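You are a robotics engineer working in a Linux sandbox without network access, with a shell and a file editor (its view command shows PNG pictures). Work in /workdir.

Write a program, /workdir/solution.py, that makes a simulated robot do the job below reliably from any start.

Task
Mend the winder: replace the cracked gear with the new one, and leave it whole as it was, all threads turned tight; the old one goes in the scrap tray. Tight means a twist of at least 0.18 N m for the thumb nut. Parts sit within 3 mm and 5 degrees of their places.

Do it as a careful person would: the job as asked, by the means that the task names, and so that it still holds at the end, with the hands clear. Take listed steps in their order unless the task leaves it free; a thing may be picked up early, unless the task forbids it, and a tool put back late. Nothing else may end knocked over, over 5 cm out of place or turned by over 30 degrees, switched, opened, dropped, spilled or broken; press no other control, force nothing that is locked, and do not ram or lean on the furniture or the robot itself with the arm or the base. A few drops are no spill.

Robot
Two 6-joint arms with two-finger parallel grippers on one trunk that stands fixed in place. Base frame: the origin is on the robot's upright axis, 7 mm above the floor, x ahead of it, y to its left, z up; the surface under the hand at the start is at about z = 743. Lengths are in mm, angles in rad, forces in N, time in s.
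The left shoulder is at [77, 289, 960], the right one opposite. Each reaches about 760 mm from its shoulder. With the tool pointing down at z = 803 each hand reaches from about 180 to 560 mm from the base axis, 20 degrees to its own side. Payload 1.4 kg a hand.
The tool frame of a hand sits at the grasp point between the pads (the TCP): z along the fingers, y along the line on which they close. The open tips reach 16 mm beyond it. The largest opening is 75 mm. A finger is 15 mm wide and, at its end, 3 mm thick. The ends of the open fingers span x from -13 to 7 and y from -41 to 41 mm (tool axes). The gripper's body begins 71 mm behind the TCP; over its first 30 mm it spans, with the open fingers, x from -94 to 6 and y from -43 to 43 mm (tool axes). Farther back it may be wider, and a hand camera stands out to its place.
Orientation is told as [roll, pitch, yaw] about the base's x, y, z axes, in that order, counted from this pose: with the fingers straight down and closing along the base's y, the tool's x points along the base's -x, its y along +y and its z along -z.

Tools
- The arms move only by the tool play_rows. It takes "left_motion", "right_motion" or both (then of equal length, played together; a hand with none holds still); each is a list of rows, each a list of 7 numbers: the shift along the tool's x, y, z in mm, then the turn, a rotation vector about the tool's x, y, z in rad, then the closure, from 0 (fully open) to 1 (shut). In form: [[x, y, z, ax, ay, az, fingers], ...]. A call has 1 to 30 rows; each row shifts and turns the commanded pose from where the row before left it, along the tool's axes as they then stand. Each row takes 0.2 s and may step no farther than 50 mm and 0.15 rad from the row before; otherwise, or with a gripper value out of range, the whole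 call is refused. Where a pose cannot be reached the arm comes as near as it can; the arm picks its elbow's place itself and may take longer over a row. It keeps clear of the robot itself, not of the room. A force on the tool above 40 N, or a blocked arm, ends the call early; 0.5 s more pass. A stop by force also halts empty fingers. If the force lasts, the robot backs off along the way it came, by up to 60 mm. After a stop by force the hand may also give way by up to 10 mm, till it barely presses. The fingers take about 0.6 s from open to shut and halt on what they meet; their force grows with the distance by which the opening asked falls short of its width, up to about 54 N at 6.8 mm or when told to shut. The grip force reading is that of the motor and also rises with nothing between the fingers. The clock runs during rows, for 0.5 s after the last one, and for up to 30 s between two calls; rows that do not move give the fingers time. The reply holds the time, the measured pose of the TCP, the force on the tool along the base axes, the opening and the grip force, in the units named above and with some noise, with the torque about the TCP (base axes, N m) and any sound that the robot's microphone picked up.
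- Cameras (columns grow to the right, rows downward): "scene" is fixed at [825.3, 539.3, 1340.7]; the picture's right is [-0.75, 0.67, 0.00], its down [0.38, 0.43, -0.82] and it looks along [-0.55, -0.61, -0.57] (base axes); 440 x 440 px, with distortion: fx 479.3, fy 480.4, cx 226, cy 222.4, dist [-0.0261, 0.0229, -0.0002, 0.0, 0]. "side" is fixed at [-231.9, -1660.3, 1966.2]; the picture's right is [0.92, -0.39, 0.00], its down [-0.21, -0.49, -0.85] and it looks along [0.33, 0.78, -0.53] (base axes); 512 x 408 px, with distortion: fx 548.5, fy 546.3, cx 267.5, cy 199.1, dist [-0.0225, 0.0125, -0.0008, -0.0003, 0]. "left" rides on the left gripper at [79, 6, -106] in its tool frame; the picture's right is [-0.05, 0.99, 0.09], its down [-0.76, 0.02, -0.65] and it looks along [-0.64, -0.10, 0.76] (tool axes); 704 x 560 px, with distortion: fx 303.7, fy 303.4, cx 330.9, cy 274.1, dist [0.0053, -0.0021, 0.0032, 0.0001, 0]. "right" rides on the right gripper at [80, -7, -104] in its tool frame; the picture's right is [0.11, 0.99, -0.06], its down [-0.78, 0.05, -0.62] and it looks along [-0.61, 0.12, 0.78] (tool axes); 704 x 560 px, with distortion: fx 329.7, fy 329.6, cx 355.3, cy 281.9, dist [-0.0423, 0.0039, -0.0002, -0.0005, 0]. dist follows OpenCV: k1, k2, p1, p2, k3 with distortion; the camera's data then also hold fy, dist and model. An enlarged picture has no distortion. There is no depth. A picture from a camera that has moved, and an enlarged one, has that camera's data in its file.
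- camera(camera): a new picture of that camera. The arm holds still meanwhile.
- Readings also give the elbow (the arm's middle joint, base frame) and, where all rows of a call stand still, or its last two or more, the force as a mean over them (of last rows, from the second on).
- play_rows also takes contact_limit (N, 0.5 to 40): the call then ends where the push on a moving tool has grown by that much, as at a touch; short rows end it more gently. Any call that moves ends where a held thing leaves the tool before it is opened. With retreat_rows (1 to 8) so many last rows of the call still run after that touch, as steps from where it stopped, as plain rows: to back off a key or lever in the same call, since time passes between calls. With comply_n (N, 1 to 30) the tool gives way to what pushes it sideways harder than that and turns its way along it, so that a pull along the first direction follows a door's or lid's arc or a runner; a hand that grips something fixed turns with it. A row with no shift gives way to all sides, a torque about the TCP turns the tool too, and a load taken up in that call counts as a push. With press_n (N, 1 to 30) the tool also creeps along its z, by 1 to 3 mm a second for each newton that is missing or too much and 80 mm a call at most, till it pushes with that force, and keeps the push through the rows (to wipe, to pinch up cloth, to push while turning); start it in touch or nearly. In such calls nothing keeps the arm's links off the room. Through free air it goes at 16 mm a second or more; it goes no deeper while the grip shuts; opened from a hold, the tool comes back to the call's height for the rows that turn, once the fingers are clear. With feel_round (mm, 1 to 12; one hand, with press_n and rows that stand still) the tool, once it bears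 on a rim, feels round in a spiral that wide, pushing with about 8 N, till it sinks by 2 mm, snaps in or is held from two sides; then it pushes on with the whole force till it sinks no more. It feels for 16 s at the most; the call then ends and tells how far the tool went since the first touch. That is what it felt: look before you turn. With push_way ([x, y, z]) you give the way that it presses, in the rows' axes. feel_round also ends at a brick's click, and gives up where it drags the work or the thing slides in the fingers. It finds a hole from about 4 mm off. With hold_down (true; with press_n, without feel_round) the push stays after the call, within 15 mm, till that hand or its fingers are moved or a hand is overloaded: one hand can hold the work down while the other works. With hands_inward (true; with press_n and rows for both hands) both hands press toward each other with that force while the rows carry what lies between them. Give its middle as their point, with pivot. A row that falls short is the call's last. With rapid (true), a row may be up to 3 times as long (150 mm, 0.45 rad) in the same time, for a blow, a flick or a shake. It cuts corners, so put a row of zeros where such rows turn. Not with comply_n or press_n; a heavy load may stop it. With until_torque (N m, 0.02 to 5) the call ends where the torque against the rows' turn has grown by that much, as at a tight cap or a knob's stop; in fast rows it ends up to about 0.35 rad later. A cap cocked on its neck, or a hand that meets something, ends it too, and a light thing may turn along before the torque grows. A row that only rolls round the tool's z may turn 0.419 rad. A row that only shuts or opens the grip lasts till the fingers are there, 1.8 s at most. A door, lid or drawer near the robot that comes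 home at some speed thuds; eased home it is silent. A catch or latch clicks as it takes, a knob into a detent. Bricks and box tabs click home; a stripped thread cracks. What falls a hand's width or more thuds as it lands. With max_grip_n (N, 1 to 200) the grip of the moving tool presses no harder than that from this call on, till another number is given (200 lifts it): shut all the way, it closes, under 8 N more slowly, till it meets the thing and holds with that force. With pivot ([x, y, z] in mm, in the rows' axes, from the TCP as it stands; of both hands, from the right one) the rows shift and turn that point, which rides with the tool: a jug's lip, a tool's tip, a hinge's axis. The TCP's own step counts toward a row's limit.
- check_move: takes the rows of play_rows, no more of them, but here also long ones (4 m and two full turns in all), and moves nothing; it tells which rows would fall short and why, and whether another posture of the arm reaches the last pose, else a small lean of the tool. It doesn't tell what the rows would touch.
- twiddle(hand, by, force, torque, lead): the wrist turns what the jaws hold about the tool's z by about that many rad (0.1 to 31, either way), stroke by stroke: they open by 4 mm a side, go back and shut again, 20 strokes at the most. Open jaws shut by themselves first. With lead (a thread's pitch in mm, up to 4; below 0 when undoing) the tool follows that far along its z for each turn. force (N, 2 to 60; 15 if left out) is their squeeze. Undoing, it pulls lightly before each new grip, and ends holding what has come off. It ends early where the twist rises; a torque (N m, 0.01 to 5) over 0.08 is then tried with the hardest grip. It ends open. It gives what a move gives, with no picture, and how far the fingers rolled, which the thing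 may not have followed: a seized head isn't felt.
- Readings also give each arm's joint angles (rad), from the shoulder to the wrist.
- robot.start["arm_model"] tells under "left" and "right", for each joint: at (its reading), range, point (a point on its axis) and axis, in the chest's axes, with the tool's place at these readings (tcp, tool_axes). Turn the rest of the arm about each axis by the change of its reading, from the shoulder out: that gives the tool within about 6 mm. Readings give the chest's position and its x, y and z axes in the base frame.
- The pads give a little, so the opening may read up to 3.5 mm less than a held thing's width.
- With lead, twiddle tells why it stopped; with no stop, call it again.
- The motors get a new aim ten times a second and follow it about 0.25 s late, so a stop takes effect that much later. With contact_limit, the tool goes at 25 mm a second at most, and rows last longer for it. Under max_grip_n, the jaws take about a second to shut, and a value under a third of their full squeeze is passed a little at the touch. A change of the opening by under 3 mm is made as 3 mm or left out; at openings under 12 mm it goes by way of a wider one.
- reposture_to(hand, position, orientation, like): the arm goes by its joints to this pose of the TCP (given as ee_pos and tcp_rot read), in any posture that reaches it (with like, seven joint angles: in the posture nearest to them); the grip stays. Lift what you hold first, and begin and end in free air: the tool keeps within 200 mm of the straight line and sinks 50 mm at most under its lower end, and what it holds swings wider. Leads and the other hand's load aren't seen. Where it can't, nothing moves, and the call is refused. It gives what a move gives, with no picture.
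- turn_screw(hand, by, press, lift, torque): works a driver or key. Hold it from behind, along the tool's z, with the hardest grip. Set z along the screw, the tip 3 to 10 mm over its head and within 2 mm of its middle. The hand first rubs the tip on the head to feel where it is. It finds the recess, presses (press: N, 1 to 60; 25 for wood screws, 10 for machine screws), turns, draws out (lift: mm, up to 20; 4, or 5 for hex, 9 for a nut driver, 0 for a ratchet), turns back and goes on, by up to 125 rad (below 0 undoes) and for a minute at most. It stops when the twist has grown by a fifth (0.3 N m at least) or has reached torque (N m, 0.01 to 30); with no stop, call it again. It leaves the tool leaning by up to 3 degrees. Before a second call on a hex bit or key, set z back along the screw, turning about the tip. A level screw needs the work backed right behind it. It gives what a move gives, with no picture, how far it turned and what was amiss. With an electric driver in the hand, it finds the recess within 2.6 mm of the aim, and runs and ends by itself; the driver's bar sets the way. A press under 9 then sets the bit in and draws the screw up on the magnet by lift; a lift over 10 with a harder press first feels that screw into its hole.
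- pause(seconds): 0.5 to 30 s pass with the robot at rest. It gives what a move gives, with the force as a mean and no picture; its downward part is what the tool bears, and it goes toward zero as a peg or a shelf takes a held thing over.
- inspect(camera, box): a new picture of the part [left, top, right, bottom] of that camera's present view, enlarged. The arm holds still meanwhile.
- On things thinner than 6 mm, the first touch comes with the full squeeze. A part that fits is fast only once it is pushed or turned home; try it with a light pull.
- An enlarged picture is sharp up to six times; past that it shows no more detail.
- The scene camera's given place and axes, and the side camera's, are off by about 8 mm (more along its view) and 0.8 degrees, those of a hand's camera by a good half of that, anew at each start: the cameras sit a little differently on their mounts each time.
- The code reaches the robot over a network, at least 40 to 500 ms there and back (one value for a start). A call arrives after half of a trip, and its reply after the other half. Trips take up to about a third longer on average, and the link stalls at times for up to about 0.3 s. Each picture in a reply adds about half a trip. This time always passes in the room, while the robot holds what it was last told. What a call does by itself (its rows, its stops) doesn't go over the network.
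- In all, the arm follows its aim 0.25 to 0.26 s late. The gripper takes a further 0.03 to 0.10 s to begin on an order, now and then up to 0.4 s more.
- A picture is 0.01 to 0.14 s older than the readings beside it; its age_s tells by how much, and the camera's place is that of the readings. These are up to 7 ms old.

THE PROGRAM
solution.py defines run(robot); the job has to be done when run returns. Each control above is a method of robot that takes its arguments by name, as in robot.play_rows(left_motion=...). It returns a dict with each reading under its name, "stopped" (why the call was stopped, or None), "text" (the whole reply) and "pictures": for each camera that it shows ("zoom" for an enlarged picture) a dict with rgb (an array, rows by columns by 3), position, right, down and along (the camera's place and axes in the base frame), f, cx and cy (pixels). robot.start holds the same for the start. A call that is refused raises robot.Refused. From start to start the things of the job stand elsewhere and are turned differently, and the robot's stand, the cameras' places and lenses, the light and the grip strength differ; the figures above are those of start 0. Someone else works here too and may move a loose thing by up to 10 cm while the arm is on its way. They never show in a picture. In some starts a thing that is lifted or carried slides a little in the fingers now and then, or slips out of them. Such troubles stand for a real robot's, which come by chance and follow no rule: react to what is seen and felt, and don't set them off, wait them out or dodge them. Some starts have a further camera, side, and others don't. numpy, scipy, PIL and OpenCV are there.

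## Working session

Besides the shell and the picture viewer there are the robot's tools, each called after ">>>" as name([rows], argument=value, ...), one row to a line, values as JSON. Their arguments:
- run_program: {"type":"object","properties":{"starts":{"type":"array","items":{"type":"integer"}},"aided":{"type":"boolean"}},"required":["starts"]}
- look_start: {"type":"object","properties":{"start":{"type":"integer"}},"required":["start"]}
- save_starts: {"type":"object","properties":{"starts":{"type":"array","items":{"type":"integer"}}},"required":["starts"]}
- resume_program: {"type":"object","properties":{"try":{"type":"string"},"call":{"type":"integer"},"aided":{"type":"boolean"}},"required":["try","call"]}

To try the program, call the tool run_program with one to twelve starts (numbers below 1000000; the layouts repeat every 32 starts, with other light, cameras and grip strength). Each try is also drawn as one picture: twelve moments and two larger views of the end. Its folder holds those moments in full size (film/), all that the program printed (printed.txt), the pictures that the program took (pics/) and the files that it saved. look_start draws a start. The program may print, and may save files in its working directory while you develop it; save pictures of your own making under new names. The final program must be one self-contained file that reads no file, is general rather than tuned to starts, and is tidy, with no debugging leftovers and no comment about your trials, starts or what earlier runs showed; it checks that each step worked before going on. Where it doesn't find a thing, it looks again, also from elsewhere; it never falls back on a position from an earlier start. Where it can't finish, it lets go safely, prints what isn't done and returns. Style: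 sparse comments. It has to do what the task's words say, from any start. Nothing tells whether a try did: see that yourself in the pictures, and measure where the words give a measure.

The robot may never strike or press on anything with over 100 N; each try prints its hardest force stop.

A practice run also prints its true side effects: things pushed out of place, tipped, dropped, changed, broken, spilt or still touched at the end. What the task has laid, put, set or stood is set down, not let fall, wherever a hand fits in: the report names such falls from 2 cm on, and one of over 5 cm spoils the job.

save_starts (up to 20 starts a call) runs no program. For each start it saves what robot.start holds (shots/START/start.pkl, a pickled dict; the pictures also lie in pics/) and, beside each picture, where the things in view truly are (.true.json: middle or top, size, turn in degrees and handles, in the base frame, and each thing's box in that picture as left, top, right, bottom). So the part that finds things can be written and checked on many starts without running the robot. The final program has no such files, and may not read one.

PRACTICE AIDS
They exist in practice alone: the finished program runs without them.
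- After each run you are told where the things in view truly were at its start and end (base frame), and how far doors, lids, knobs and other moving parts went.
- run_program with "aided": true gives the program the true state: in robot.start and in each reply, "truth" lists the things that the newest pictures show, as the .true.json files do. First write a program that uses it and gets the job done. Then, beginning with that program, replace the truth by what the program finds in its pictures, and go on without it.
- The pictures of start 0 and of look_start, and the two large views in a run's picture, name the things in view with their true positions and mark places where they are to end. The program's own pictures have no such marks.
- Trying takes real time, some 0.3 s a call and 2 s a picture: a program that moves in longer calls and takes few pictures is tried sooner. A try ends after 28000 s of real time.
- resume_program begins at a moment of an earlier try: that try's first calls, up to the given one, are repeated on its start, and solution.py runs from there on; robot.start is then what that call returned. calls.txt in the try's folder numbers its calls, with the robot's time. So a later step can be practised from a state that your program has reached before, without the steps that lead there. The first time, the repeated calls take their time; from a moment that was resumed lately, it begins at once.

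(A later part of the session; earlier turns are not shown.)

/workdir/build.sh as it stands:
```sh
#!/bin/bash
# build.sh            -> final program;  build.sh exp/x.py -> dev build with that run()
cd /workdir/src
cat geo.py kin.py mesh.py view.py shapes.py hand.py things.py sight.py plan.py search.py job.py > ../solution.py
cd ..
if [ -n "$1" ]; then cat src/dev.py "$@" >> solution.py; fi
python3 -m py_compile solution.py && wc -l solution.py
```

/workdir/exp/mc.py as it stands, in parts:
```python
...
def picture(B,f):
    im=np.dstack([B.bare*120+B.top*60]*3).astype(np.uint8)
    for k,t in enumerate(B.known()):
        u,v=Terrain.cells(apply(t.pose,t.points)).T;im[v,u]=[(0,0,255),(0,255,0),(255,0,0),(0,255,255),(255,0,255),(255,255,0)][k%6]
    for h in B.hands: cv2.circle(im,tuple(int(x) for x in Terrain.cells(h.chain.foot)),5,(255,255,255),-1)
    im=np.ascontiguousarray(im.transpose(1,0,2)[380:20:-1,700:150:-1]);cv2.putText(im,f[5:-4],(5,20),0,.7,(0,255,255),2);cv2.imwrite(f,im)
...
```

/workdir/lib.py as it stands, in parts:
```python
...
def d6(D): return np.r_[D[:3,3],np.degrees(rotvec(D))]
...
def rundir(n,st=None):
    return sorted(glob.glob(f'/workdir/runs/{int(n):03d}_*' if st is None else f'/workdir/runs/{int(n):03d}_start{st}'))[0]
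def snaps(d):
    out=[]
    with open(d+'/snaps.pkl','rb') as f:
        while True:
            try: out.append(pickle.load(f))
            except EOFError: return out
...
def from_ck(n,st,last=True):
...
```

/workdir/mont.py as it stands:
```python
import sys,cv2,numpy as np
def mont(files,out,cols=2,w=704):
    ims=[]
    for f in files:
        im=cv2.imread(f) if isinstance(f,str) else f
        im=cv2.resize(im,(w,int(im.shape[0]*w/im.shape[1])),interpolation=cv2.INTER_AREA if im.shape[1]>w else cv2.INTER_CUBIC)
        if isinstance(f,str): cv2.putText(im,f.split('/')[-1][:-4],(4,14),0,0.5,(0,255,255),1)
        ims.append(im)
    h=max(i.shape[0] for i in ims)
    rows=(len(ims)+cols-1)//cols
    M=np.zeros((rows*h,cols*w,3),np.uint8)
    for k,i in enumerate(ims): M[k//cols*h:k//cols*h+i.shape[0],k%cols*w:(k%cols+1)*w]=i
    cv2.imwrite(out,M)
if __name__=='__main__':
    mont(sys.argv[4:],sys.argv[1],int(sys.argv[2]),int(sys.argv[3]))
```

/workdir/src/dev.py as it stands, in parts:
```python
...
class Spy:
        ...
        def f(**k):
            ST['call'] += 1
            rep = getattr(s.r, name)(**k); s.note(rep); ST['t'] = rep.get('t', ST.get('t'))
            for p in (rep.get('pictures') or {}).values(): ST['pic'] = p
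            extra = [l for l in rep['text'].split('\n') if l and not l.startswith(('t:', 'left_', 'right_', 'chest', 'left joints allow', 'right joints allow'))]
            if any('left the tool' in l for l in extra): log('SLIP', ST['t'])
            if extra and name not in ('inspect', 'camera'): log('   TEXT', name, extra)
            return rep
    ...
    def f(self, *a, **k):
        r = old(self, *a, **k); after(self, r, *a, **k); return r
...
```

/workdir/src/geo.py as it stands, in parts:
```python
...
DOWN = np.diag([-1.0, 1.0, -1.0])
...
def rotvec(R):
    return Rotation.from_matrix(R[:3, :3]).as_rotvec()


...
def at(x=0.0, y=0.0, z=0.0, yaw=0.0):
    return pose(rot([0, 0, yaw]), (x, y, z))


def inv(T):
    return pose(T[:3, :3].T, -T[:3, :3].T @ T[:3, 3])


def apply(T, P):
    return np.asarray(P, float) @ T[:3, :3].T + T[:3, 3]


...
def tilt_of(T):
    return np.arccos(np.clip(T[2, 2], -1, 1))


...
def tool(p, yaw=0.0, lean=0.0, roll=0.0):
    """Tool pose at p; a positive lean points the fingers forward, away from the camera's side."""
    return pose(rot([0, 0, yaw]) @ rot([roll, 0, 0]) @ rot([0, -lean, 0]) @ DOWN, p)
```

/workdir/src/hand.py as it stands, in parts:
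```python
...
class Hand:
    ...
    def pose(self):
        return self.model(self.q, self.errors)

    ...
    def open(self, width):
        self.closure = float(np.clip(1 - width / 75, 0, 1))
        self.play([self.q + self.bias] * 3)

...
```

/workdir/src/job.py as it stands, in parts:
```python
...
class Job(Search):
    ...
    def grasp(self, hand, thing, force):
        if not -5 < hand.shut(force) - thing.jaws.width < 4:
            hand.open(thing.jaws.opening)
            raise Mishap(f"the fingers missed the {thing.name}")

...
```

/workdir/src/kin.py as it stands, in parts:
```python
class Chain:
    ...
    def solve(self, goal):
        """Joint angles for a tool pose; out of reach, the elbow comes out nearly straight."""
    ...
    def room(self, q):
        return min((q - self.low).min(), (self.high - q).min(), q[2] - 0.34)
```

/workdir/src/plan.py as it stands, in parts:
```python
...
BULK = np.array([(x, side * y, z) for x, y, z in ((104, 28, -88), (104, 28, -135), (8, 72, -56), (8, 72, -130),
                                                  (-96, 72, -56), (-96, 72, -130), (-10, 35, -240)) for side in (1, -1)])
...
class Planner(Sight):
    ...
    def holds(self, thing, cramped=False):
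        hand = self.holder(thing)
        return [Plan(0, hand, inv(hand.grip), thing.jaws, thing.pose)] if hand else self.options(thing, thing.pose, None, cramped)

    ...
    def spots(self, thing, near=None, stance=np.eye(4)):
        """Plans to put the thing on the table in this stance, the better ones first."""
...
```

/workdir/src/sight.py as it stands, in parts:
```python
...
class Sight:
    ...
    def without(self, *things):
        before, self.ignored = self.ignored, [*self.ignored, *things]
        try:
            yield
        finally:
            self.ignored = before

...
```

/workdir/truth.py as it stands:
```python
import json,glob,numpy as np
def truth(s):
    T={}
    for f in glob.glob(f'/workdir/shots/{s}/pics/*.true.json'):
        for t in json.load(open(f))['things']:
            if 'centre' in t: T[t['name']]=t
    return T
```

View /tmp/m.png

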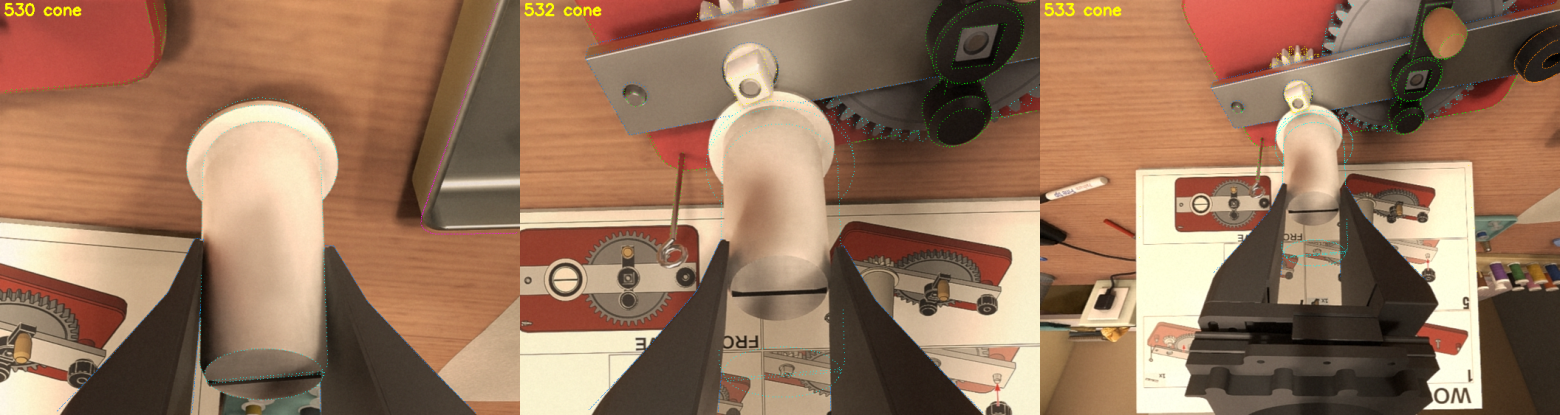

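```bash
cd /workdir && grep -E "^\[(24[4-9]|25[0-9]|26[0-6])\]" runs/024_start65/log.txt | cut -c1-190 | head -34; echo; grep -E "^\[(5[4-9]|6[0-6])\]" runs/024_start74/log.txt | cut -c1-190 | head -14; echo; grep -E "^\[(36[0-9]|37[0-9]|380)\]" runs/024_start76/log.txt | cut -c1-190 | head -24
```

```text
[245] LOOK right thumb nut True M 0.71 [-0.3 -2. -0.7 -0.2 -0.2 -0.9] [-77.2 -107.7 -1.9] y-78.8 t0.5 TRUE [-77 -108 0] y-52 t0
[248] LOOK right new gear True M 0.76 [1.2 1.8 -0. -0.2 -0. 0.2] [163.9 36.9 1. ] y-15.7 t0.2 TRUE [165 36 0] y-16 t0
[248] reach miss [-4.08 -5.31 32.19 0.22 -0.04 -0.45]
[250] LOOK right new gear True M 0.66 [0.1 0. -0.1 -0.1 0. -0. ] [163.9 36.9 0.8] y-15.7 t0.2 TRUE [165 36 0] y-16 t0
[250] reach miss [-0.01 -2.7 1.85 -0.19 -0.7 0.06]
[252] LOOK right new gear True M 0.68 [0. -1.7 0.3 0. -0. -0.1] [165.5 36.3 1.1] y-15.8 t0.2 TRUE [165 36 0] y-16 t0
[252] reach miss [-2.64 0.76 -3.6 0.21 0.38 0. ]
[254] LOOK right new gear True M 0.67 [-0.1 -0.7 0.1 0. 0. -0.1] [166.1 35.9 1.2] y-15.9 t0.2 TRUE [165 36 0] y-16 t0
[254] reach miss [-1.02 1.74 0.98 -0.08 -0.09 0. ]
[256] lift 0 [0.8 -0.09 -2.98 0.07 0.45 0.01]
[257] LOOK right new gear True M 0.68 [-0.7 1.6 0.4 -0. 0. 0.4] [164. 35.4 22.5] y-15.4 t0.6 TRUE [163 35 21] y-15 t1
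[258] square [0.27 0.22 0.24 0.74 0.24 0.26 0.33]
[260] LOOK right new gear True W 0.66 [-0.4 -1. -1. 0.3 0.1 -0.1] M 0.67 [0. -0. -0.1 -0.1 0.1 0. ] [55.7 -3.3 58.9] y0.5 t0.9 TRUE [56 -3 58] y1 t1
[262] LOOK right new gear True W 0.66 [-0.1 -0. 0.2 0.1 -0.1 0. ] M 0.68 [-0. -0.1 0. -0.1 -0. -0.1] [55.3 -0.1 53. ] y0.6 t0.3 TRUE [55 0 53] y1 t0
[262] line up [0. -0.35 -2.03 0.15 0.28 0.03] [9. 43. 7. 14. 17. 20.] [5. -6. -12. 5. 0. 6.]
[264] LOOK right new gear True W 0.66 [-0.2 0.5 -0.2 0. -0. 0.1] M 0.71 [-0. -0. 0. 0. 0. 0.] [54.6 -0.3 39.5] y1.2 t0.6 TRUE [54 0 39] y1 t0
[264] START ON new gear [-0.46 0.23 19.46 -0.18 0.54 0.61] [4.9 -0.3 -0.1]
[266] LOOK right new gear True W 0.66 [0.1 -2.1 1.1 -0. -0.2 -0.3] M 0.69 [-0.2 -0. 0.2 0.2 0.5 -0. ] [62. 0.2 52.4] y-0.1 t0.4 TRUE [61 0 52] y0 t1
[266] line up [2.99 -6.37 19.41 -0.03 -0.43 -0.65] [12. 47. 11. 18. 19. 19.] [8. -2. -8. 1. 2. 6.]

[54] LOOK right cone True W 0.66 [1.2 -0.2 -0.5 -0.1 0.1 -0. ] M 0.54 [-0.1 0.2 0. 0.1 -0. -0.1] [55. 0. 42.] y-0.2 t0.0 TRUE [54 0 42] y0 t0
[54] reach miss [1.19 -1.06 1.3 -0.43 0.13 0.03]
[56] lift 0 [0.31 -0.13 1.45 -0.09 0.16 -0.14]
[57] LOOK right cone True W 0.66 [-0.6 0.5 0. 0. 0.1 0.1] M 0.57 [0.3 -1. -0.2 1.4 0.2 -0.6] [55.4 -0.6 69.2] y-0.6 t1.4 TRUE [56 -1 68] y0 t1
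[59] LOOK right cone True M 0.66 [0. 0.1 -0. 0. 0. -0.3] [-184.6 -107.4 22.6] y74.4 t0.2 TRUE [-178 -110 20] y76 t0
[60] TEXT play_rows ["right hand out of reach, approached as far as the arm can: row 12 (row 12: the arm would meet the robot's body; short by 4.0 mm and 0.0 rad)"]
[60] set down [1.08 2.96 7.08 0.44 -0.13 0.16]
[61] LOOK right cone True M 0.68 [0. -0. -0. -0. -0. -0.6] [-186.3 -105.8 6.7] y74.6 t0.3 TRUE [-178 -106 5] y76 t0
[61] MISHAP something is in the way of the cone
[65] LOOK right cone True M 0.65 [0. 0. -0. 0. -0. -1.] [-98.5 -116.8 21.2] y88.6 t0.4 TRUE [-93 -119 19] y91 t1
[66] set down [0.41 -0.96 1.7 0.09 0.12 0.03]

[363] LOOK left scrap tray True M 0.85 [1.5 2.7 -1.4 -0.1 -0.1 0.4] [-214.7 54.4 -0. ] y-175.5 t0.2 TRUE [-214 51 0] y5 t0
[364] LOOK left cracked gear True M 0.60 [3.7 1.5 -0.8 0.1 -0.1 -0.1] [-211.7 53.5 4.6] y49.0 t0.3 TRUE [-212 52 4] y49 t0
[365] LOOK left thumb nut True M 0.67 [0.1 1.9 -2.1 -0.2 0.2 -4.3] [-172.4 -37.2 -2.1] y-140.3 t0.4 TRUE [-172 -40 0] y-108 t0
[366] LOOK left cone True M 0.64 [2.4 1.6 0.1 0.3 -0.2 -0. ] [-65. 118.2 0.1] y127.2 t0.4 TRUE [-63 115 0] y128 t0
[371] LOOK right thumb nut True M 0.60 [-0.7 1.6 -0.5 -0.2 -0. 1. ] [-172.8 -38. -0.6] y-135.1 t0.2 TRUE [-172 -40 0] y-108 t0
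[371] reach miss [-1.29 -1.81 26.13 0.25 0.12 -0.86]
[372] TEXT play_rows ["right hand out of reach, approached as far as the arm can: row 9 (row 9: the arm would meet the robot's body; short by 3.0 mm and 0.0 rad)"]
[373] LOOK right thumb nut True M 0.58 [-3.3 0.8 -0.8 0. 0.1 -0.2] [-175.6 -39.9 -1.4] y-135.2 t0.3 TRUE [-172 -40 0] y-108 t0
[373] reach miss [2.85 -0.66 20.86 0.01 -0.1 0.4 ]
[374] TEXT play_rows ["right hand out of reach, approached as far as the arm can: row 1 (row 1: the arm would meet the robot's body; short by 7.0 mm and 0.017 rad)"]
[375] LOOK right thumb nut True M 0.58 [0. 0.1 -0.1 0.1 0. 1.6] [-175.7 -39.8 -1.5] y-133.7 t0.4 TRUE [-172 -40 0] y-108 t0
[375] reach miss [2.83 -0.74 20.97 -0.12 -0.13 -1.14]
[376] TEXT play_rows ["right hand out of reach, approached as far as the arm can: row 1 (row 1: the arm would meet the robot's body; short by 10.0 mm and 0.035 rad)"]
[377] LOOK right thumb nut True M 0.59 [-0. -0.1 0.1 -0. -0. -0.1] [-175.7 -39.8 -1.4] y-133.8 t0.4 TRUE [-172 -40 0] y-108 t0
[377] reach miss [2.84 -0.67 20.86 -0.1 -0.13 -1.03]
[378] TEXT play_rows ["right hand out of reach, approached as far as the arm can: row 1 (row 1: the arm would meet the robot's body; short by 10.0 mm and 0.035 rad)"]
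[379] LOOK right thumb nut True M 0.59 [-0. 0.1 -0.1 0.1 0. -0.2] [-175.7 -39.8 -1.5] y-134.0 t0.5 TRUE [-172 -40 0] y-108 t0
[379] reach miss [2.83 -0.73 20.95 -0.19 -0.16 -0.82]
[380] TEXT play_rows ["right hand out of reach, approached as far as the arm can: row 1 (row 1: the arm would meet the robot's body; short by 12.0 mm and 0.052 rad)"]
[380] MISHAP the fingers don't get round the thumb nut
```

```bash
cd /workdir && cat > /tmp/a.py <<'E'
from lib import *
for d in sorted(glob.glob('runs/024_*'))[:12]:
    F=sorted(glob.glob(d+'/ck_*.pkl'),key=lambda f:int(f.split('_')[-1][:-4]))
    C=[pickle.load(open(f,'rb')) for f in F]
    print(d[-2:],' | '.join(' '.join(f"{f*1e3:.0f}{b*1e3:+.0f}" for f,b in zip(c['hands'][1]['friction'],c['hands'][1]['bias'])) for c in [C[0],C[min(5,len(C)-1)],C[-1]]))
E
./py /tmp/a.py | head -14; grep -h "TEXT" runs/024_*/log.txt | sed 's/^\[[0-9]*\]//; s/[0-9.]\+/N/g' | cut -c1-150 | sort | uniq -c | sort -rn | head; grep -E "reach miss" runs/024_start65/log.txt | sed -n '1,12p;38,60p' | cut -c1-100
```

```text
65 5+1 31+1 11-15 19+4 18+0 12-1 | 6+3 35-7 14-5 24-2 18+1 20+7 | 5+1 31-6 17+4 24-5 19+2 15+1
66 8-1 27-5 15+0 17-2 17-0 11+0 | 9-1 31-2 22-4 22+1 20+2 12+1 | 4-5 38+3 16-7 21-9 17-1 14+3
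68 7+1 32-6 11+1 18+1 20-3 16-0 | 8+1 37-8 21-3 21+1 23-0 18+2 | 7+1 34-0 22+12 23-0 34+11 14-2
69 7+1 23-1 18-8 18+6 18-1 14-3 | 7+0 27-2 22-4 23+0 19-1 15-2 | 8+2 34+3 21+11 23-8 27+8 16-2
70 5+0 32-25 8+35 9-21 20-0 15-1 | 5+0 32-25 8+35 9-21 20-0 15-1 | 5+0 32-25 8+35 9-21 20-0 15-1
71 5-1 35+2 8-8 15+5 23-0 15-2 | 6+1 35-4 19-4 24+2 23-0 13-3 | 6+0 35+4 20-1 24+5 30+7 11-5
72 8-0 26-8 15+2 16-4 19+1 16+1 | 8+0 31-3 22+0 23-2 21+2 14-1 | 4-4 39+5 17-7 20-4 22+3 16+1
73 9+1 26-2 16-6 21+3 20-1 12+1 | 9+1 33-3 18-1 25-1 20-1 12+1 | 7-2 41-0 12+1 20-2 18-3 14+3
74 7-0 26-3 18-4 14+1 18-0 13-1 | 8+0 34-11 23+1 24-5 21+3 14+0 | 5-6 28-2 24-1 21-10 17-2 18+4
76 6+1 25-5 22+3 23-3 18+0 14+0 | 7+2 30-4 17+1 23-1 19+1 12-2 | 10+5 31-8 18-13 21+13 27+10 11-2
77 8-2 24-4 18-3 17-1 20+1 13+3 | 11+1 29-6 21-5 22+3 20+1 10-0 | 10+0 28+8 18-7 18+1 20+2 10-0
79 6-1 31-5 15-3 14-0 18-1 17-0 | 8-0 27-4 24+1 23-3 20+1 18+0 | 14+6 36-10 22+8 20-5 25+6 21+3
     17  TEXT play_rows ["right hand out of reach, approached as far as the arm can: row N (row N: the arm would meet the robot's body; short by N mm and N ra
     10  TEXT play_rows ['stopped in row N (left hand): the torque grew by the amount asked; the commanded pose is now the measured one']
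      1  TEXT play_rows ['stopped in row N (right hand): the torque grew by the amount asked; the commanded pose is now the measured one']
[54] reach miss [0.3 -1.94 53.97 -0.38 0.11 -0.47]
[56] reach miss [2.93 0.86 3.25 -0.07 -0.17 -0.15]
[58] reach miss [3.15 -0.92 0.95 0.11 -0.25 -0.14]
[60] reach miss [0.62 -1.07 -0. -0.11 -0.13 0.3 ]
[80] reach miss [-0.21 3.36 40.55 0.2 -0.01 0.65]
[82] reach miss [-0.38 1.55 0.31 -0.18 -0.04 -0.22]
[102] reach miss [-1.71 0.78 26.72 -0.29 -0. 0.25]
[104] reach miss [0.1 -0.41 0.31 -0.27 -0.06 -0.16]
[109] reach miss [-1.7 1.34 -0.51 -0.36 0.29 0.76]
[114] reach miss [-0.72 1.18 -1.61 -0.52 0.24 0.5 ]
[119] reach miss [-1.2 1.6 -3. -1.28 0.19 0.48]
[121] reach miss [1.04 -0.69 0.52 -0.21 -0.17 -0.33]
[351] reach miss [-1.43 -4.34 18.75 0.05 0.11 -0.43]
[353] reach miss [-0.6 3.47 0.1 0.22 0.05 0.6 ]
[355] reach miss [-2.98 -1.29 0.03 0.15 0.37 -0.1 ]
[357] reach miss [-4.71 -2.9 0.12 -0.02 0.92 -0.44]
[359] reach miss [3.2 5.08 0.07 0.1 -0.5 0.37]
[369] reach miss [-1.23 -4.7 16.98 -0.25 0.45 -0.2 ]
[371] reach miss [1.09 2.45 0.22 -0.23 0.02 0.44]
[373] reach miss [-0.04 -1.3 0.06 -0.04 -0. 0.14]
[403] reach miss [-3.48 0.98 22.54 -0.21 0.02 1.27]
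[405] reach miss [-1.29 2.38 -3.5 -0.12 0.18 -0.36]
[407] reach miss [-1.2 -1.84 -0.39 -0.22 0.22 0.93]
[409] reach miss [-0.21 0.79 -1.03 0.06 -0.03 0.93]
[437] reach miss [-0.18 -0.82 27.19 -0.01 -0.02 -0.13]
[439] reach miss [-0.56 -0.77 0.53 -0.04 0.11 0. ]
[444] reach miss [-1.38 -0.99 0.33 -0.26 0.59 -0.39]
[449] reach miss [-0.43 -2.79 -0.12 -0.46 1.02 -0.47]
[451] reach miss [-1.38 1.37 1.08 -0.01 0.23 0.54]
[456] reach miss [-1.36 0.92 0.03 -0.07 0.44 -0.7 ]
[461] reach miss [-2.02 0.71 -0.84 -0.2 1. -0.42]
[466] reach miss [-1.99 0.77 -2.51 -0.12 1.14 -0.44]
[468] reach miss [-0.81 -0.02 -0.65 0.11 0.28 0.28]
[473] reach miss [-1.97 0.66 -2.05 -0.07 0.56 -0.41]
[478] reach miss [-1.65 2.48 -3.45 -0.27 0.84 -0.31]
```

```bash
cd /workdir && cat > /tmp/a.py <<'E'
import sys;sys.argv=sys.argv[:1]
exec(open('/workdir/exp/mc.py').read())
B=from_ck(24,70)
picture(B,'/tmp/m.png')
for W in ([],[B.nut],[B.cone],[B.crank],[B.nut,B.cone,B.crank]):
  with B.without(*W):
    H=B.holds(B.bridge);print([t.name for t in W],[(p.hand.side,float(round(p.cost,2)),float(round(tilt_of(p.grasp@pose(DOWN)),2))) for p in H])
    for p in islice(B.spots(B.bridge),4): print('   ',p.hand.side,round(p.cost,2),d6(inv(B.base.pose)@p.goal))
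E
./py /tmp/a.py | head -50; grep '!!!' /tmp/mc0.txt | cut -c1-260
```

```text
[] [('left', 0.05, 0.3), ('left', 0.1, 0.15), ('left', 0.12, 0.45), ('left', 0.28, 0.6)]
['thumb nut'] [('left', 0.05, 0.3), ('left', 0.1, 0.15), ('left', 0.12, 0.45), ('left', 0.28, 0.6)]
['cone'] [('left', 0.05, 0.3), ('left', 0.1, 0.15), ('left', 0.12, 0.45), ('left', 0.28, 0.6)]
['crank'] [('left', 0.05, 0.3), ('left', 0.1, 0.15), ('left', 0.12, 0.45), ('left', 0.28, 0.6)]
['thumb nut', 'cone', 'crank'] [('left', 0.05, 0.3), ('left', 0.1, 0.15), ('left', 0.12, 0.45), ('left', 0.28, 0.6)]
305 s10 | cone r17 | crank r17 | stroke l 3.2 | bridg r9 | crack r26 | new g r17 | bridg r9 | MOVE thumb | !!!there is no room to move the thumb nut t41
327 s4 | cone r17 | crank r17 | stroke l 3.2 | bridg r17 | crack r26 | MOVE new g | MOVE new g | !!!there is no room to move the new gear t16
350 s7 | cone r26 | crank r17 | stroke l 3.2 | bridg r17 | crack r26 | new g r26 | bridg r17 | thumb l0 | stroke l 3.2 | MOVE crank | MOVE crank | MOVE crank | !!!there is no room to move the crank t23
375 s4 | cone r17 | crank r17 | stroke l 3.2 | bridg r9 | crack r17 | MOVE new g | new g r43 | bridg r9 | thumb r17 | stroke l 3.2 | MOVE crank | MOVE crank | !!!there is no room to move the crank t20
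393 s6 | cone l26 | crank r17 | stroke l 3.2 | !!!there is no room to move the bridge t26
397 s0 | cone r17 | crank l17 | stroke l 3.2 | bridg l17 | crack l26 | MOVE new g | MOVE new g | MOVE new g | !!!there is no room to move the new gear t18
```

View /tmp/m.png

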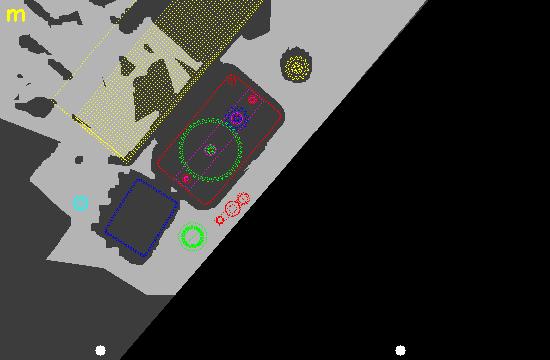

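```bash
cd /workdir && grep -E "^\[(24[4-9]|25[0-2])\]" runs/024_start73/log.txt | cut -c1-170 | head -5; grep -E "^\[(26[5-9]|27[0-4])\]" runs/024_start74/log.txt | cut -c1-170 | head -7; echo; awk -F'[][]' '$2>440 && $2<520' runs/024_start76/log.txt | grep -E "line up|START|TEXT|MISHAP|turn" | cut -c1-150 | head -36; cat > /tmp/a.py <<'E'
from lib import *
for st in (70,65,71):
    S=[s for s in snaps(rundir(24,st)) if s['side']=='right' and s['call']<50]
    print(st,[(s['call'],s['q'].round(2)) for s in S[1:3]])
E
./py /tmp/a.py
```

```text
[244] LOOK left cracked gear True W 0.82 [-0.9 -0.2 -0.6 0.1 -0.2 0.1] M 0.47 [-0.1 0.7 -0.1 0.4 0.6 -1.6] [52.9 -3. 67.4] y-1.7 t1.2 TRUE [52 1 67] y-1 t1
[246] LOOK left scrap tray False M 0.39 [-7.8 -4.5 -2.7 -0.1 0.4 -0.4] [-234. 49.4 3.5] y-167.9 t0.7 TRUE [-228 36 0] y12 t0
[247] LOOK left scrap tray False M 0.10 [-23.9 -0.7 4.1 0.2 -0.2 -0.3] [-234. 49.4 3.5] y-167.9 t0.7 TRUE [-228 36 0] y12 t0
[247] MISHAP the scrap tray isn't seen
[249] LOOK left winder True W 0.75 [-13. -3.4 -2.2 -0.1 0.4 -0.1] [0. 0. 0.] y0.0 t0.0 TRUE [464 6 760] y-97 t0
[266] LOOK right cone True M 0.68 [-1.4 -7.3 -1.9 -0.2 0.6 0.7] [-91.6 -118.8 -0.7] y92.4 t0.3 TRUE [-92 -118 0] y92 t0
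[269] LOOK right new gear False M 0.01 [0.2 -1.4 -0.2 -0. 0. -0. ] [248.4 87.8 0.6] y-0.8 t0.5 TRUE [173 86 0] y-1 t0
[270] LOOK right new gear False M 0.06 [27.9 -17. 0.4 -0. 0. 2.1] [248.4 87.8 0.6] y-0.8 t0.5 TRUE [173 86 0] y-1 t0
[270] MISHAP the new gear isn't seen
[273] LOOK right winder True W 0.55 [-3.2 -0.5 -4.7 0.2 0.1 -0. ] [0. 0. 0.] y0.0 t0.0 TRUE [389 -90 745] y-70 t0
[274] LOOK right new gear False M 0.01 [-5. 11.7 -0.2 -0. 0. -3.2] [248.4 87.8 0.6] y-0.8 t0.5 TRUE [173 86 0] y-1 t0

[456] line up [2.36 -0.11 0.38 -0.02 -0.36 1.16] [7. 37. 12. 17. 18. 15.] [2. -8. 5. -4. 1. 1.]
[458] line up [-1.51 -0.03 0.91 -0.18 -0.37 0.5 ] [6. 38. 9. 16. 19. 15.] [1. -6. 3. -3. 1. 2.]
[460] line up [0.2 0.53 -0.83 0.15 0.16 0.64] [6. 37. 11. 16. 18. 15.] [1. -7. 4. -3. 1. 2.]
[462] START ON thumb nut [0.77 -0.41 7.77 -0.84 -1.49 -0.37] [1.4 5.7 4.4]
[465] START ON thumb nut [0.84 -0.46 7.82 -0.79 -1.94 -0.52] [-1. 0.1 -0.2]
[470] line up [2.07 -2.54 -1.14 -0.18 0.06 1.37] [7. 35. 11. 19. 19. 14.] [2. -7. 2. 0. 1. 1.]
[472] line up [-0.2 -0.43 -0.19 -0.11 0.1 -0.6 ] [7. 35. 11. 19. 19. 14.] [1. -7. 2. 0. 2. 0.]
[474] START ON thumb nut [0.96 -0.43 7.93 -1. -1.71 -0.98] [2.3 5.7 3.6]
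[477] START ON thumb nut [1.31 -0.65 8.31 -1.07 -2.16 -0.2 ] [-1.3 -1.4 0.6]
[482] line up [2.3 -1.06 0.91 0.4 0.23 -0.04] [7. 36. 14. 23. 18. 13.] [2. -6. -1. 5. 1. -1.]
[484] line up [-1.83 0.82 -0.3 0.1 0.4 0.74] [6. 36. 14. 24. 18. 14.] [1. -7. -0. 4. 0. 1.]
[486] line up [1.91 -1.04 -0.25 0.22 0.02 -0.5 ] [7. 35. 15. 24. 19. 14.] [2. -7. 0. 4. 2. 0.]
[488] line up [-0.27 0.72 -0.23 0.02 -0.18 -0.12] [7. 34. 16. 25. 19. 14.] [2. -8. 1. 4. 1. -0.]
[490] START ON thumb nut [1.06 -0.62 8.06 -0.84 -2.09 0.36] [0.7 2.1 1.9]
[493] START ON thumb nut [1.13 -0.72 8.21 -0.84 -2.07 0.05] [0.8 -0.2 1. ]
[493] MISHAP the thumb nut doesn't go on
[498] line up [1.63 -1.04 -0.52 0.13 0.18 0.91] [7. 30. 19. 27. 19. 14.] [2. -7. 2. 2. 1. 0.]
[500] line up [-0.51 -0.32 0.23 0. 0.02 0.34] [7. 31. 19. 27. 19. 15.] [2. -7. 2. 3. 2. 1.]
[502] START ON thumb nut [0.62 -0.51 7.61 -0.55 -1.87 -0.61] [1.2 4.4 4.4]
[505] START ON thumb nut [1.02 -0.75 8.08 -0.54 -2.37 -0.38] [0.6 0.2 -0.2]
[510] line up [0.75 -0.81 -0.31 0.68 0.58 -0.13] [7. 29. 20. 27. 19. 14.] [2. -2. -3. 5. 1. 0.]
[512] line up [-0.05 0.22 0.2 0.38 0. -1.24] [7. 30. 19. 25. 19. 15.] [2. -1. -4. 7. 2. 2.]
[514] START ON thumb nut [0.92 -0.22 8.83 0.56 2.31 1.67] [-1.7 -0.7 3.5]
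[517] START ON thumb nut [0.08 -0.58 7.29 -0.77 -1.41 0.59] [0.2 1.1 1.1]
[518] turn -3.2 True [-1.09 0.29 -0.37] 3.099 [0.07 -0.01 0.04] [0.1 0. -1. ]
[519] START ON thumb nut [-0.97 0.35 6.67 0.82 1.8 -0.28] [0.1 0. -1. ]
70 [(38, array([ 0.4 , -0.68,  0.35,  0.07,  0.02, -0.08])), (40, array([ 0.4 , -0.68,  0.35,  0.07,  0.02, -0.08]))]
65 [(40, array([-0.2 , -0.94,  0.8 ,  0.1 , -0.03, -0.05])), (44, array([-0.2 , -0.94,  0.8 ,  0.1 , -0.03, -0.05]))]
71 [(38, array([ 0.21, -0.77,  0.5 ,  0.1 , -0.03, -0.01])), (40, array([ 0.21, -0.77,  0.5 ,  0.1 , -0.03, -0.01]))]
```

```bash
cd /workdir && cat > exp/body.py <<'E'
import re
def run(robot):
    job = Job(Spy(robot)); rng = np.random.default_rng(1); out = []
    for k in range(260):
        hand = job.hands[k % 2]; s = 1 if k % 2 == 0 else -1
        A = tool((380, s * rng.uniform(-130, 420), rng.uniform(755, 900)), rng.uniform(-2.2, 2.2), rng.uniform(-0.5, 0.7))
        if hand.chain.room(hand.chain.solve(A)) < 0.1: continue
        P = [A] + [at(x=-d) @ A for d in range(10, 290, 10)]
        rows, cur = [], hand.aim
        for T in P:
            D = inv(cur) @ T; cur = T; rows.append([float(v) for v in (*D[:3, 3], *rotvec(D), 0.4)])
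        r = robot.check_move(**{hand.side + '_motion': rows})
        out.append((hand.side, P, r['text'], [hand.chain.room(hand.chain.solve(T)) for T in P]))
    pickle.dump(out, open('body.pkl', 'wb'))
E
./build.sh exp/body.py
```

```text
1900 solution.py
```

>>> run_program(starts=[2], aided=true)

```text
start 2: the program ran to its end; ended at 78 s after 201 calls; force stops 0; side effects: none; picture: runs/025_start2/film.png
truly, at the start (base frame, mm): wool winder base middle [426.0, -4.0, 799.0], turned -84.0 degrees; large gear middle [423.0, 23.0, 790.0], turned -84.0 degrees; new gear middle [471.0, -212.0, 770.0], turned -74.0 degrees; gear bridge middle [426.0, -4.0, 790.0], turned -84.0 degrees; crank middle [423.0, 23.0, 815.0], turned -84.0 degrees; winding cone middle [432.0, -59.0, 839.0], turned -84.0 degrees; thumb nut middle [416.0, 97.0, 804.0], turned -84.0 degrees; cracked gear middle [435.0, -58.0, 790.0], turned -84.0 degrees; scrap tray top [466.0, 280.0, 757.0], turned -90.0 degrees; scrap tray middle [466.0, 280.0, 767.0], turned -90.0 degrees; leaflet middle [655.0, -35.0, 886.0], turned -90.0 degrees; felt pen middle [595.0, -378.0, 759.0], turned 7.0 degrees
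truly, at the end (base frame, mm): wool winder base middle [426.0, -4.0, 799.0], turned -84.0 degrees; large gear middle [423.0, 23.0, 790.0], turned -84.0 degrees; new gear middle [471.0, -212.0, 770.0], turned -74.0 degrees; gear bridge middle [426.0, -4.0, 790.0], turned -84.0 degrees; crank middle [423.0, 23.0, 815.0], turned -84.0 degrees; winding cone middle [432.0, -59.0, 839.0], turned -84.0 degrees; thumb nut middle [416.0, 97.0, 804.0], turned -84.0 degrees; cracked gear middle [435.0, -58.0, 790.0], turned -84.0 degrees; scrap tray top [466.0, 280.0, 757.0], turned -90.0 degrees; scrap tray middle [466.0, 280.0, 767.0], turned -90.0 degrees; leaflet middle [655.0, -35.0, 886.0], turned -90.0 degrees; felt pen middle [595.0, -378.0, 759.0], turned 7.0 degrees
```

```bash
cd /workdir && grep -B1 "START ON thumb" runs/024_*/log.txt | grep -v '^--' | sed -E 's/runs\/024_start//; s/\/log.txt.//; s/LOOK (l|r)[a-z]* thumb nut True W.*\] M [0-9.]* \[[^]]*\]/\1/' | paste - - | sed -E 's/\t[0-9]+\[[0-9]+\] START ON thumb nut//' | cut -c1-150 | head -44; cat > /tmp/a.py <<'E'
from lib import *
import re
O=pickle.load(open('runs/025_start2/body.pkl','rb'))
print(O[0][2][:500]);print(O[1][2][:300])
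E
./py /tmp/a.py
```

```text
65[424] r [-102.1 0. 48. ] y91.2 t1.0 TRUE [-102 -1 48] y44 t0 [0.01 0.07 6.97 -0.74 -0.61 -0.43] [-3.1 -2.4 2.6]
65[426] r [-101.7 -0.1 47.1] y-92.3 t0.6 TRUE [-102 -1 47] y-140 t0 [0.03 -0.34 6.1 0.41 0.37 -0.13] [1.2 -0.8 -1.8]
66[334] l [-102.2 0.2 47.8] y91.4 t1.3 TRUE [-103 0 48] y55 t0 [0.15 0.19 6.76 -1.21 0.47 -0.29] [8.8 -5.9 4.5]
66[336] l [-101.8 -0.3 47. ] y-91.1 t0.9 TRUE [-103 0 47] y-127 t0 [-0.26 -0.25 5.99 0.68 -0.52 0.02] [-3.2 1.2 -0.8]
68[370] l [-102. -0.5 47.9] y90.9 t1.1 TRUE [-102 0 48] y-49 t0 [-0.34 -0.41 6.92 -1.04 0.17 -0.76] [-3.5 2.6 0.7]
68[372] l [-102.2 0.3 47.2] y-92.8 t1.2 TRUE [-102 0 47] y127 t0 [0.12 0.35 6.2 1.04 -0.55 -0.2 ] [-3.7 1.5 0.8]
69[329] l [-102.2 -2.4 48.3] y92.3 t0.6 TRUE [-103 -2 48] y21 t1 [-2.22 0.85 7.29 0.53 0.32 0.62] [3.8 -3.3 5.3]
69[332] l [-102.1 -0.4 48. ] y91.2 t0.7 TRUE [-102 -1 48] y21 t0 [-0.31 0.18 6.99 -0.5 0.43 -0.48] [4.9 -1.6 2.3]
69[334] l [-102. -0.2 47.4] y-91.6 t0.7 TRUE [-103 -1 48] y-162 t0 [-0.16 0.02 6.36 0.49 -0.54 -0.3 ] [-0.8 0.3 1. ]
71[351] r [-102.3 -0.1 47.6] y91.4 t0.8 TRUE [-102 0 48] y-23 t0 [-0.27 0.12 6.65 -0.39 -0.65 -0.3 ] [-0.9 -0.7 1.7]
71[353] r [-101.5 -0.2 46.9] y-91.4 t0.8 TRUE [-102 0 47] y155 t0 [0.27 -0.5 5.94 0.55 0.57 0.23] [1.4 -0.9 -0.1]
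72[335] l [-102. -0.1 47.9] y91.8 t0.9 TRUE [-102 0 48] y46 t0 [-0.07 0.06 6.94 -0.86 0.12 0.09] [7.7 -3.9 4.7]
72[337] l [-102. -0.2 47.3] y-90.7 t0.8 TRUE [-102 0 48] y-136 t0 [-0.15 0.02 6.34 0.77 -0.22 -0.33] [0.4 -0.4 -0.5]
73[357] l [-102.2 0.1 47.7] y91.8 t0.8 TRUE [-102 0 48] y-173 t0 [0.11 0.19 6.71 -0.74 0.26 0.16] [3. -2.7 3.2]
73[359] l [-101.5 -0.2 47. ] y-92.9 t0.6 TRUE [-102 0 47] y3 t1 [-0.29 -0.43 6.05 0.6 -0.05 -0.85] [1.6 -1.1 -1.2]
74[373] l [-103.2 2. 48.6] y92.8 t0.3 TRUE [-104 2 48] y105 t1 [1.38 1.83 7.62 -0.14 -0.24 1.13] [0.2 -0.2 3.7]
74[376] l [-102.5 -0.1 48. ] y92.7 t0.8 TRUE [-103 -1 48] y103 t0 [-0.32 0.4 7.04 -0.56 0.59 1.04] [-0.4 0.4 -0.3]
74[378] l [-101.8 -0.6 47. ] y-90.5 t0.3 TRUE [-103 -1 47] y-80 t0 [-0.45 -0.38 6.02 0.04 -0.27 -0.26] [-2.7 1. -0.3]
76[462] r [-101.2 0.3 48.8] y91.3 t1.7 TRUE [-103 -1 48] y-27 t0 [0.77 -0.41 7.77 -0.84 -1.49 -0.37] [1.4 5.7 4.4]
76[465] r [-101.1 0.3 48.8] y91.2 t2.1 TRUE [-103 -1 48] y-26 t0 [0.84 -0.46 7.82 -0.79 -1.94 -0.52] [-1. 0.1 -0.2]
76[474] r [-101. 0.4 48.9] y90.7 t2.0 TRUE [-102 0 48] y-25 t0 [0.96 -0.43 7.93 -1. -1.71 -0.98] [2.3 5.7 3.6]
76[477] r [-100.6 0.5 49.3] y91.5 t2.4 TRUE [-102 0 48] y-25 t0 [1.31 -0.65 8.31 -1.07 -2.16 -0.2 ] [-1.3 -1.4 0.6]
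76[490] r [-100.8 0.4 49.1] y92.0 t2.3 TRUE [-102 0 48] y-25 t0 [1.06 -0.62 8.06 -0.84 -2.09 0.36] [0.7 2.1 1.9]
76[493] r [-100.7 0.3 49.2] y91.7 t2.2 TRUE [-102 0 48] y-25 t0 [1.13 -0.72 8.21 -0.84 -2.07 0.05] [0.8 -0.2 1. ]
76[502] r [-101.2 0.1 48.6] y91.1 t2.0 TRUE [-103 -1 48] y-25 t0 [0.62 -0.51 7.61 -0.55 -1.87 -0.61] [1.2 4.4 4.4]
76[505] r [-100.8 0.2 49.1] y91.3 t2.4 TRUE [-103 -1 48] y-25 t0 [1.02 -0.75 8.08 -0.54 -2.37 -0.38] [0.6 0.2 -0.2]
76[514] r [-101.2 0.5 49.8] y93.3 t2.4 TRUE [-103 1 47] y-22 t5 [0.92 -0.22 8.83 0.56 2.31 1.67] [-1.7 -0.7 3.5]
76[517] r [-101.5 -0.3 48.3] y92.3 t1.6 TRUE [-103 1 48] y-22 t0 [0.08 -0.58 7.29 -0.77 -1.41 0.59] [0.2 1.1 1.1]
76[519] r [-102.9 -0.5 47.7] y-90.4 t2.0 TRUE [-103 1 47] y156 t0 [-0.97 0.35 6.67 0.82 1.8 -0.28] [0.1 0. -1. ]
77[354] l [-102.4 -0.4 47.7] y92.0 t0.6 TRUE [-102 -1 48] y100 t0 [-0.49 0.3 6.75 -0.53 0.33 0.32] [0.6 -1.8 3.6]
77[356] l [-102.1 -0.4 47.2] y-92.5 t0.2 TRUE [-102 -1 47] y-84 t0 [-0.38 0.03 6.21 0.08 -0.17 -0.72] [-1.5 -0.5 -0.1]
79[330] l [-102. 0.3 47.8] y92.4 t0.8 TRUE [-102 -1 49] y0 t0 [0.26 0.02 6.75 -0.74 0.33 0.71] [1.9 -0.9 4. ]
79[332] l [-101.6 -0.4 46.9] y-91.0 t0.5 TRUE [-102 -1 48] y176 t0 [-0.29 -0.47 5.86 0.41 -0.28 -0.27] [1.9 -1.2 -1.8]
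left hand would fall short: row 27, 28, 29 (row 27: the arm would meet the robot's body; short by 4.0 mm and 0.0 rad; no clear posture reaches the last pose from here; it does with the tool turned by [0.0, 0.209, -0.157] rad about the base axes)
right hand would fall short: row 18, 19, 20, 21, 22, 23, 24, 25, 26, 27, 28, 29 (row 18: the arm would meet the robot's body; short by 10.0 mm and 0.0 rad; no clear posture reaches the last pose from here)
```

```bash
cd /workdir && cat > /tmp/a.py <<'E'
from lib import *
import re
O=pickle.load(open('runs/025_start2/body.pkl','rb'))
R=[]
for side,P,text,room in O:
    m=re.search(r"\(row (\d+): ([^;]*); short by ([\d.]+) mm",text)
    if not m or 'body' not in m[2]:
        if m and room[int(m[1])-1]>0: print(side,m[0][:90],round(room[int(m[1])-1],2))
        continue
    k=int(m[1])-1;T=at(x=min(float(m[3]),10))@P[k];Q=apply(T,BULK);i=Q[:,0].argmin()
    R.append([Q[i,0],i//2,*T[:3,3],*T[0,:3],Q[i,2],k])
R=np.array(R);R=R[np.argsort(-R[:,0])];print(len(R));print(R[:22]);print(np.percentile(R[:,0],[0,10,25,50,75,90]))
pickle.dump(R,open('/tmp/R.pkl','wb'))
E
./py /tmp/a.py | head -50
```

```text
left (row 1: the arm would meet the other arm; short by 88.0 mm 0.16
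left (row 1: the arm would meet the other arm; short by 101.0 mm 0.72
left (row 1: the arm would meet the other arm; short by 130.0 mm 0.53
right (row 1: the arm would meet the other arm; short by 66.0 mm 0.82
right (row 1: the arm would meet the other arm; short by 43.0 mm 0.94
left (row 1: the arm would meet the other arm; short by 59.0 mm 0.33
left (row 1: the arm would meet the other arm; short by 165.0 mm 0.35
right (row 1: the arm would meet the other arm; short by 69.0 mm 0.1
right (row 12: the arm would meet the other arm; short by 7.0 mm 0.7
left (row 1: the arm would meet the other arm; short by 39.0 mm 0.77
left (row 8: the arm would meet the other arm; short by 4.0 mm 0.59
right (row 7: the arm would meet the other arm; short by 5.0 mm 0.44
left (row 1: the arm would meet the other arm; short by 136.0 mm 0.79
left (row 1: the arm would meet the other arm; short by 49.0 mm 0.63
left (row 1: the arm would meet the other arm; short by 123.0 mm 0.76
left (row 1: the arm would meet the other arm; short by 93.0 mm 0.43
left (row 1: the arm would meet the other arm; short by 144.0 mm 0.56
right (row 11: the arm would meet the other arm; short by 6.0 mm 1.0
left (row 1: the arm would meet the other arm; short by 4.0 mm 1.05
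right (row 1: the arm would meet the other arm; short by 55.0 mm 0.32
right (row 1: the arm would meet the other arm; short by 142.0 mm 0.51
left (row 1: the arm would meet the other arm; short by 61.0 mm 0.88
left (row 1: the arm would meet the other arm; short by 33.0 mm 0.67
right (row 11: the arm would meet the other arm; short by 6.0 mm 0.96
left (row 5: the arm would meet the other arm; short by 11.0 mm 0.46
left (row 6: the arm would meet the other arm; short by 10.0 mm 0.39
right (row 1: the arm would meet the other arm; short by 63.0 mm 0.33
156
[[ 156.47    2.    228.    143.47  781.15   -0.15   -0.99   -0.01  837.66   16.  ]
 [ 155.93    2.    214.    283.63  806.96   -0.38   -0.91   -0.18  860.96   17.  ]
 [ 155.68    2.    224.    215.48  805.49   -0.19   -0.98   -0.07  861.     16.  ]
 [ 155.62    2.    220.    233.2   790.61   -0.37   -0.93   -0.09  846.87   17.  ]
 [ 155.6     2.    208.    360.43  815.79   -0.45    0.86   -0.23  869.23   18.  ]
 [ 155.43    2.    225.    287.98  777.97   -0.24    0.97   -0.04  834.53   16.  ]
 [ 155.41    2.    219.   -134.42  802.09   -0.28   -0.95   -0.13  856.26   17.  ]
 [ 155.12    2.    226.    -98.14  759.95   -0.16    0.99   -0.03  816.52   16.  ]
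 [ 155.12    3.    229.    153.34  799.03   -0.14    0.99    0.01  927.94   16.  ]
 [ 154.94    2.    225.   -327.2   764.09   -0.13   -0.99   -0.04  819.93   16.  ]
 [ 154.81    4.    230.     37.58  765.88    0.05   -1.     -0.03  863.38   16.  ]
 [ 154.54    3.    229.    341.18  800.73   -0.28    0.96    0.02  929.57   16.  ]
 [ 154.43    2.    224.    -53.55  801.22   -0.27   -0.96   -0.03  857.77   16.  ]
 [ 154.04    4.    239.      5.73  768.68    0.21   -0.97   -0.09  858.03   15.  ]
 [ 153.96    4.    236.     69.83  787.42    0.12    0.99   -0.02  859.59   15.  ]
 [ 153.74    1.    318.   -392.98  785.17   -0.82    0.1     0.57  837.05    7.  ]
 [ 153.52    4.    240.    146.27  760.45    0.18    0.98   -0.02  828.31   15.  ]
 [ 153.51    1.    309.     -8.42  771.07   -0.86    0.28    0.43  844.57    8.  ]
 [ 153.29    5.    230.   -284.35  803.99    0.05    1.      0.    930.46   16.  ]
 [ 153.09    1.    316.    227.35  808.44   -0.8    -0.27    0.53  863.24    7.  ]
 [ 152.9     1.    320.   -282.7   795.66   -0.78    0.07    0.63  835.75    7.  ]
 [ 152.36    1.    265.   -313.    793.74   -0.51    0.82    0.27  864.01   12.  ]]
```

```bash
cd /workdir && cat > /tmp/a.py <<'E'
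from lib import *
R=pickle.load(open('/tmp/R.pkl','rb'))
for i in range(7):
    r=R[R[:,1]==i];r=r[np.argsort(r[:,8])]
    print(i,len(r),' '.join(f"{z:.0f}:{x:.0f}" for x,z in r[:,[0,8]]))
E
./py /tmp/a.py | head -20 | cut -c1-900; grep -h -B3 "pull \[" runs/024_start6[5689]/log.txt | grep -E "pull|LOOK" | sed -E 's/LOOK.*M [0-9.]* \[[^]]*\]//' | cut -c1-100 | head -20
```

```text
0 25 859:76 866:104 871:100 879:107 900:130 900:124 905:129 914:144 915:134 917:109 923:131 926:138 931:123 937:151 942:131 961:141 964:97 964:76 971:70 974:134 984:139 985:54 994:34 998:63 1002:95
1 65 813:152 821:150 832:139 836:153 837:154 838:145 842:139 844:142 845:154 845:142 846:150 848:151 849:144 856:149 856:150 863:153 864:152 864:150 865:128 872:152 874:145 874:122 875:143 875:140 876:147 877:151 878:142 888:86 890:143 891:67 891:61 892:55 897:118 899:95 904:113 905:58 906:29 909:90 910:61 912:84 912:137 913:112 918:74 920:118 920:30 934:88 934:33 942:78 943:59 944:105 946:106 949:54 949:85 957:53 959:127 959:64 963:84 974:35 978:58 983:55 986:72 987:111 1000:106 1012:49 1013:21
2 17 817:155 820:155 835:155 838:156 845:144 847:156 856:155 858:154 861:156 861:156 869:156 872:148 882:146 893:141 909:140 916:136 924:140
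3 23 874:150 884:150 896:148 911:145 912:150 919:148 920:147 923:138 928:155 930:155 936:148 938:124 944:130 967:131 967:135 968:125 970:133 981:136 986:84 992:52 994:103 1001:120 1024:117
4 9 828:154 858:154 860:154 863:155 869:152 896:145 909:152 925:97 942:106
5 17 863:149 877:148 905:151 911:152 917:143 921:144 930:153 933:133 934:143 937:131 950:39 956:103 969:89 972:120 984:-16 1008:93 1018:89
6 0 
[169]  [-102. 0. 47.1] y0.0 t0.0 TRUE [-102 -1 48] y-154 t0
[172] pull [1.01 1.06 10.62 0.1 -0.08 -0.12]
[177]  [-102. 0. 46.9] y0.0 t0.0 TRUE [-102 0 48] y-149 t0
[180] pull [-0.39 1.38 7.63 0.18 0.09 0.08]
[180]  [-102. 0. 46.8] y0.0 t0.0 TRUE [-102 0 48] y-153 t0
[183] pull [-1.13 1.29 6.03 0.27 0.78 -0.09]
[160]  [-102. -0. 47.] y0.0 t0.0 TRUE [-102 0 48] y30 t0
[163] pull [-1.09 0.99 3.51 0.2 0.32 -0.11]
[169]  [-102. -0. 47.6] y0.0 t0.0 TRUE [-102 0 48] y-146 t0
[172] pull [-0.48 1.9 10.35 0.44 0.43 0.05]
```

```bash
cd /workdir && cat > /tmp/a.py <<'E'
from lib import *
import re
O=pickle.load(open('runs/025_start2/body.pkl','rb'))
Ts=[]
for side,P,text,room in O:
    m=re.search(r"\(row (\d+): ([^;]*); short by ([\d.]+) mm",text)
    if m and 'body' in m[2] and int(m[1])>1: Ts.append(at(x=min(float(m[3]),10))@P[int(m[1])-1])
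E=[(104,28,-88,-135),(8,72,-56,-130),(-96,72,-56,-130),(5,40,16,-56),(-10,35,-130,-240)]
Bk=np.array([(x,s*y,z) for x,y,a,b in E for s in(1,-1) for z in np.linspace(a,b,5)])
for top in (870,880,890,900,910,930,2000):
    v=np.array([np.maximum(apply(T,Bk)[:,0]-157,apply(T,Bk)[:,2]-top).min() for T in Ts])
    print(top,np.percentile(v,[0,10,25,50,75,90,97,100]),[Ts[i][:3,3].round() for i in np.argsort(-v)[:3]])
E
./py /tmp/a.py | head -20
```

```text
870 [-25.02 -12.08  -5.92  -2.05   6.57   9.63  17.4   46.5 ] [array([ 227., -358.,  861.]), array([207., 330., 890.]), array([ 248., -285.,  848.])]
880 [-35.02 -15.65  -9.47  -3.92  -0.12   8.92  17.4   36.5 ] [array([ 227., -358.,  861.]), array([207., 330., 890.]), array([188., 305., 900.])]
890 [-45.02 -23.57 -12.96  -5.68  -1.23   7.98  16.38  30.08] [array([ 227., -358.,  861.]), array([207., 330., 890.]), array([188., 305., 900.])]
900 [-55.02 -32.41 -16.85  -6.69  -1.59   5.09  16.38  30.08] [array([ 227., -358.,  861.]), array([207., 330., 890.]), array([188., 305., 900.])]
910 [-65.02 -38.38 -17.96  -8.55  -3.34   1.16  10.27  28.69] [array([ 227., -358.,  861.]), array([207., 330., 890.]), array([188., 305., 900.])]
930 [-85.02 -52.46 -30.65 -13.08  -5.24  -1.58   4.95  19.53] [array([188., 305., 900.]), array([ 227., -358.,  861.]), array([195., 278., 849.])]
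2000 [-172.51  -98.77  -62.31  -22.93   -7.98   -3.37   -1.51   -0.53] [array([228., 143., 781.]), array([214., 284., 807.]), array([224., 215., 805.])]
```

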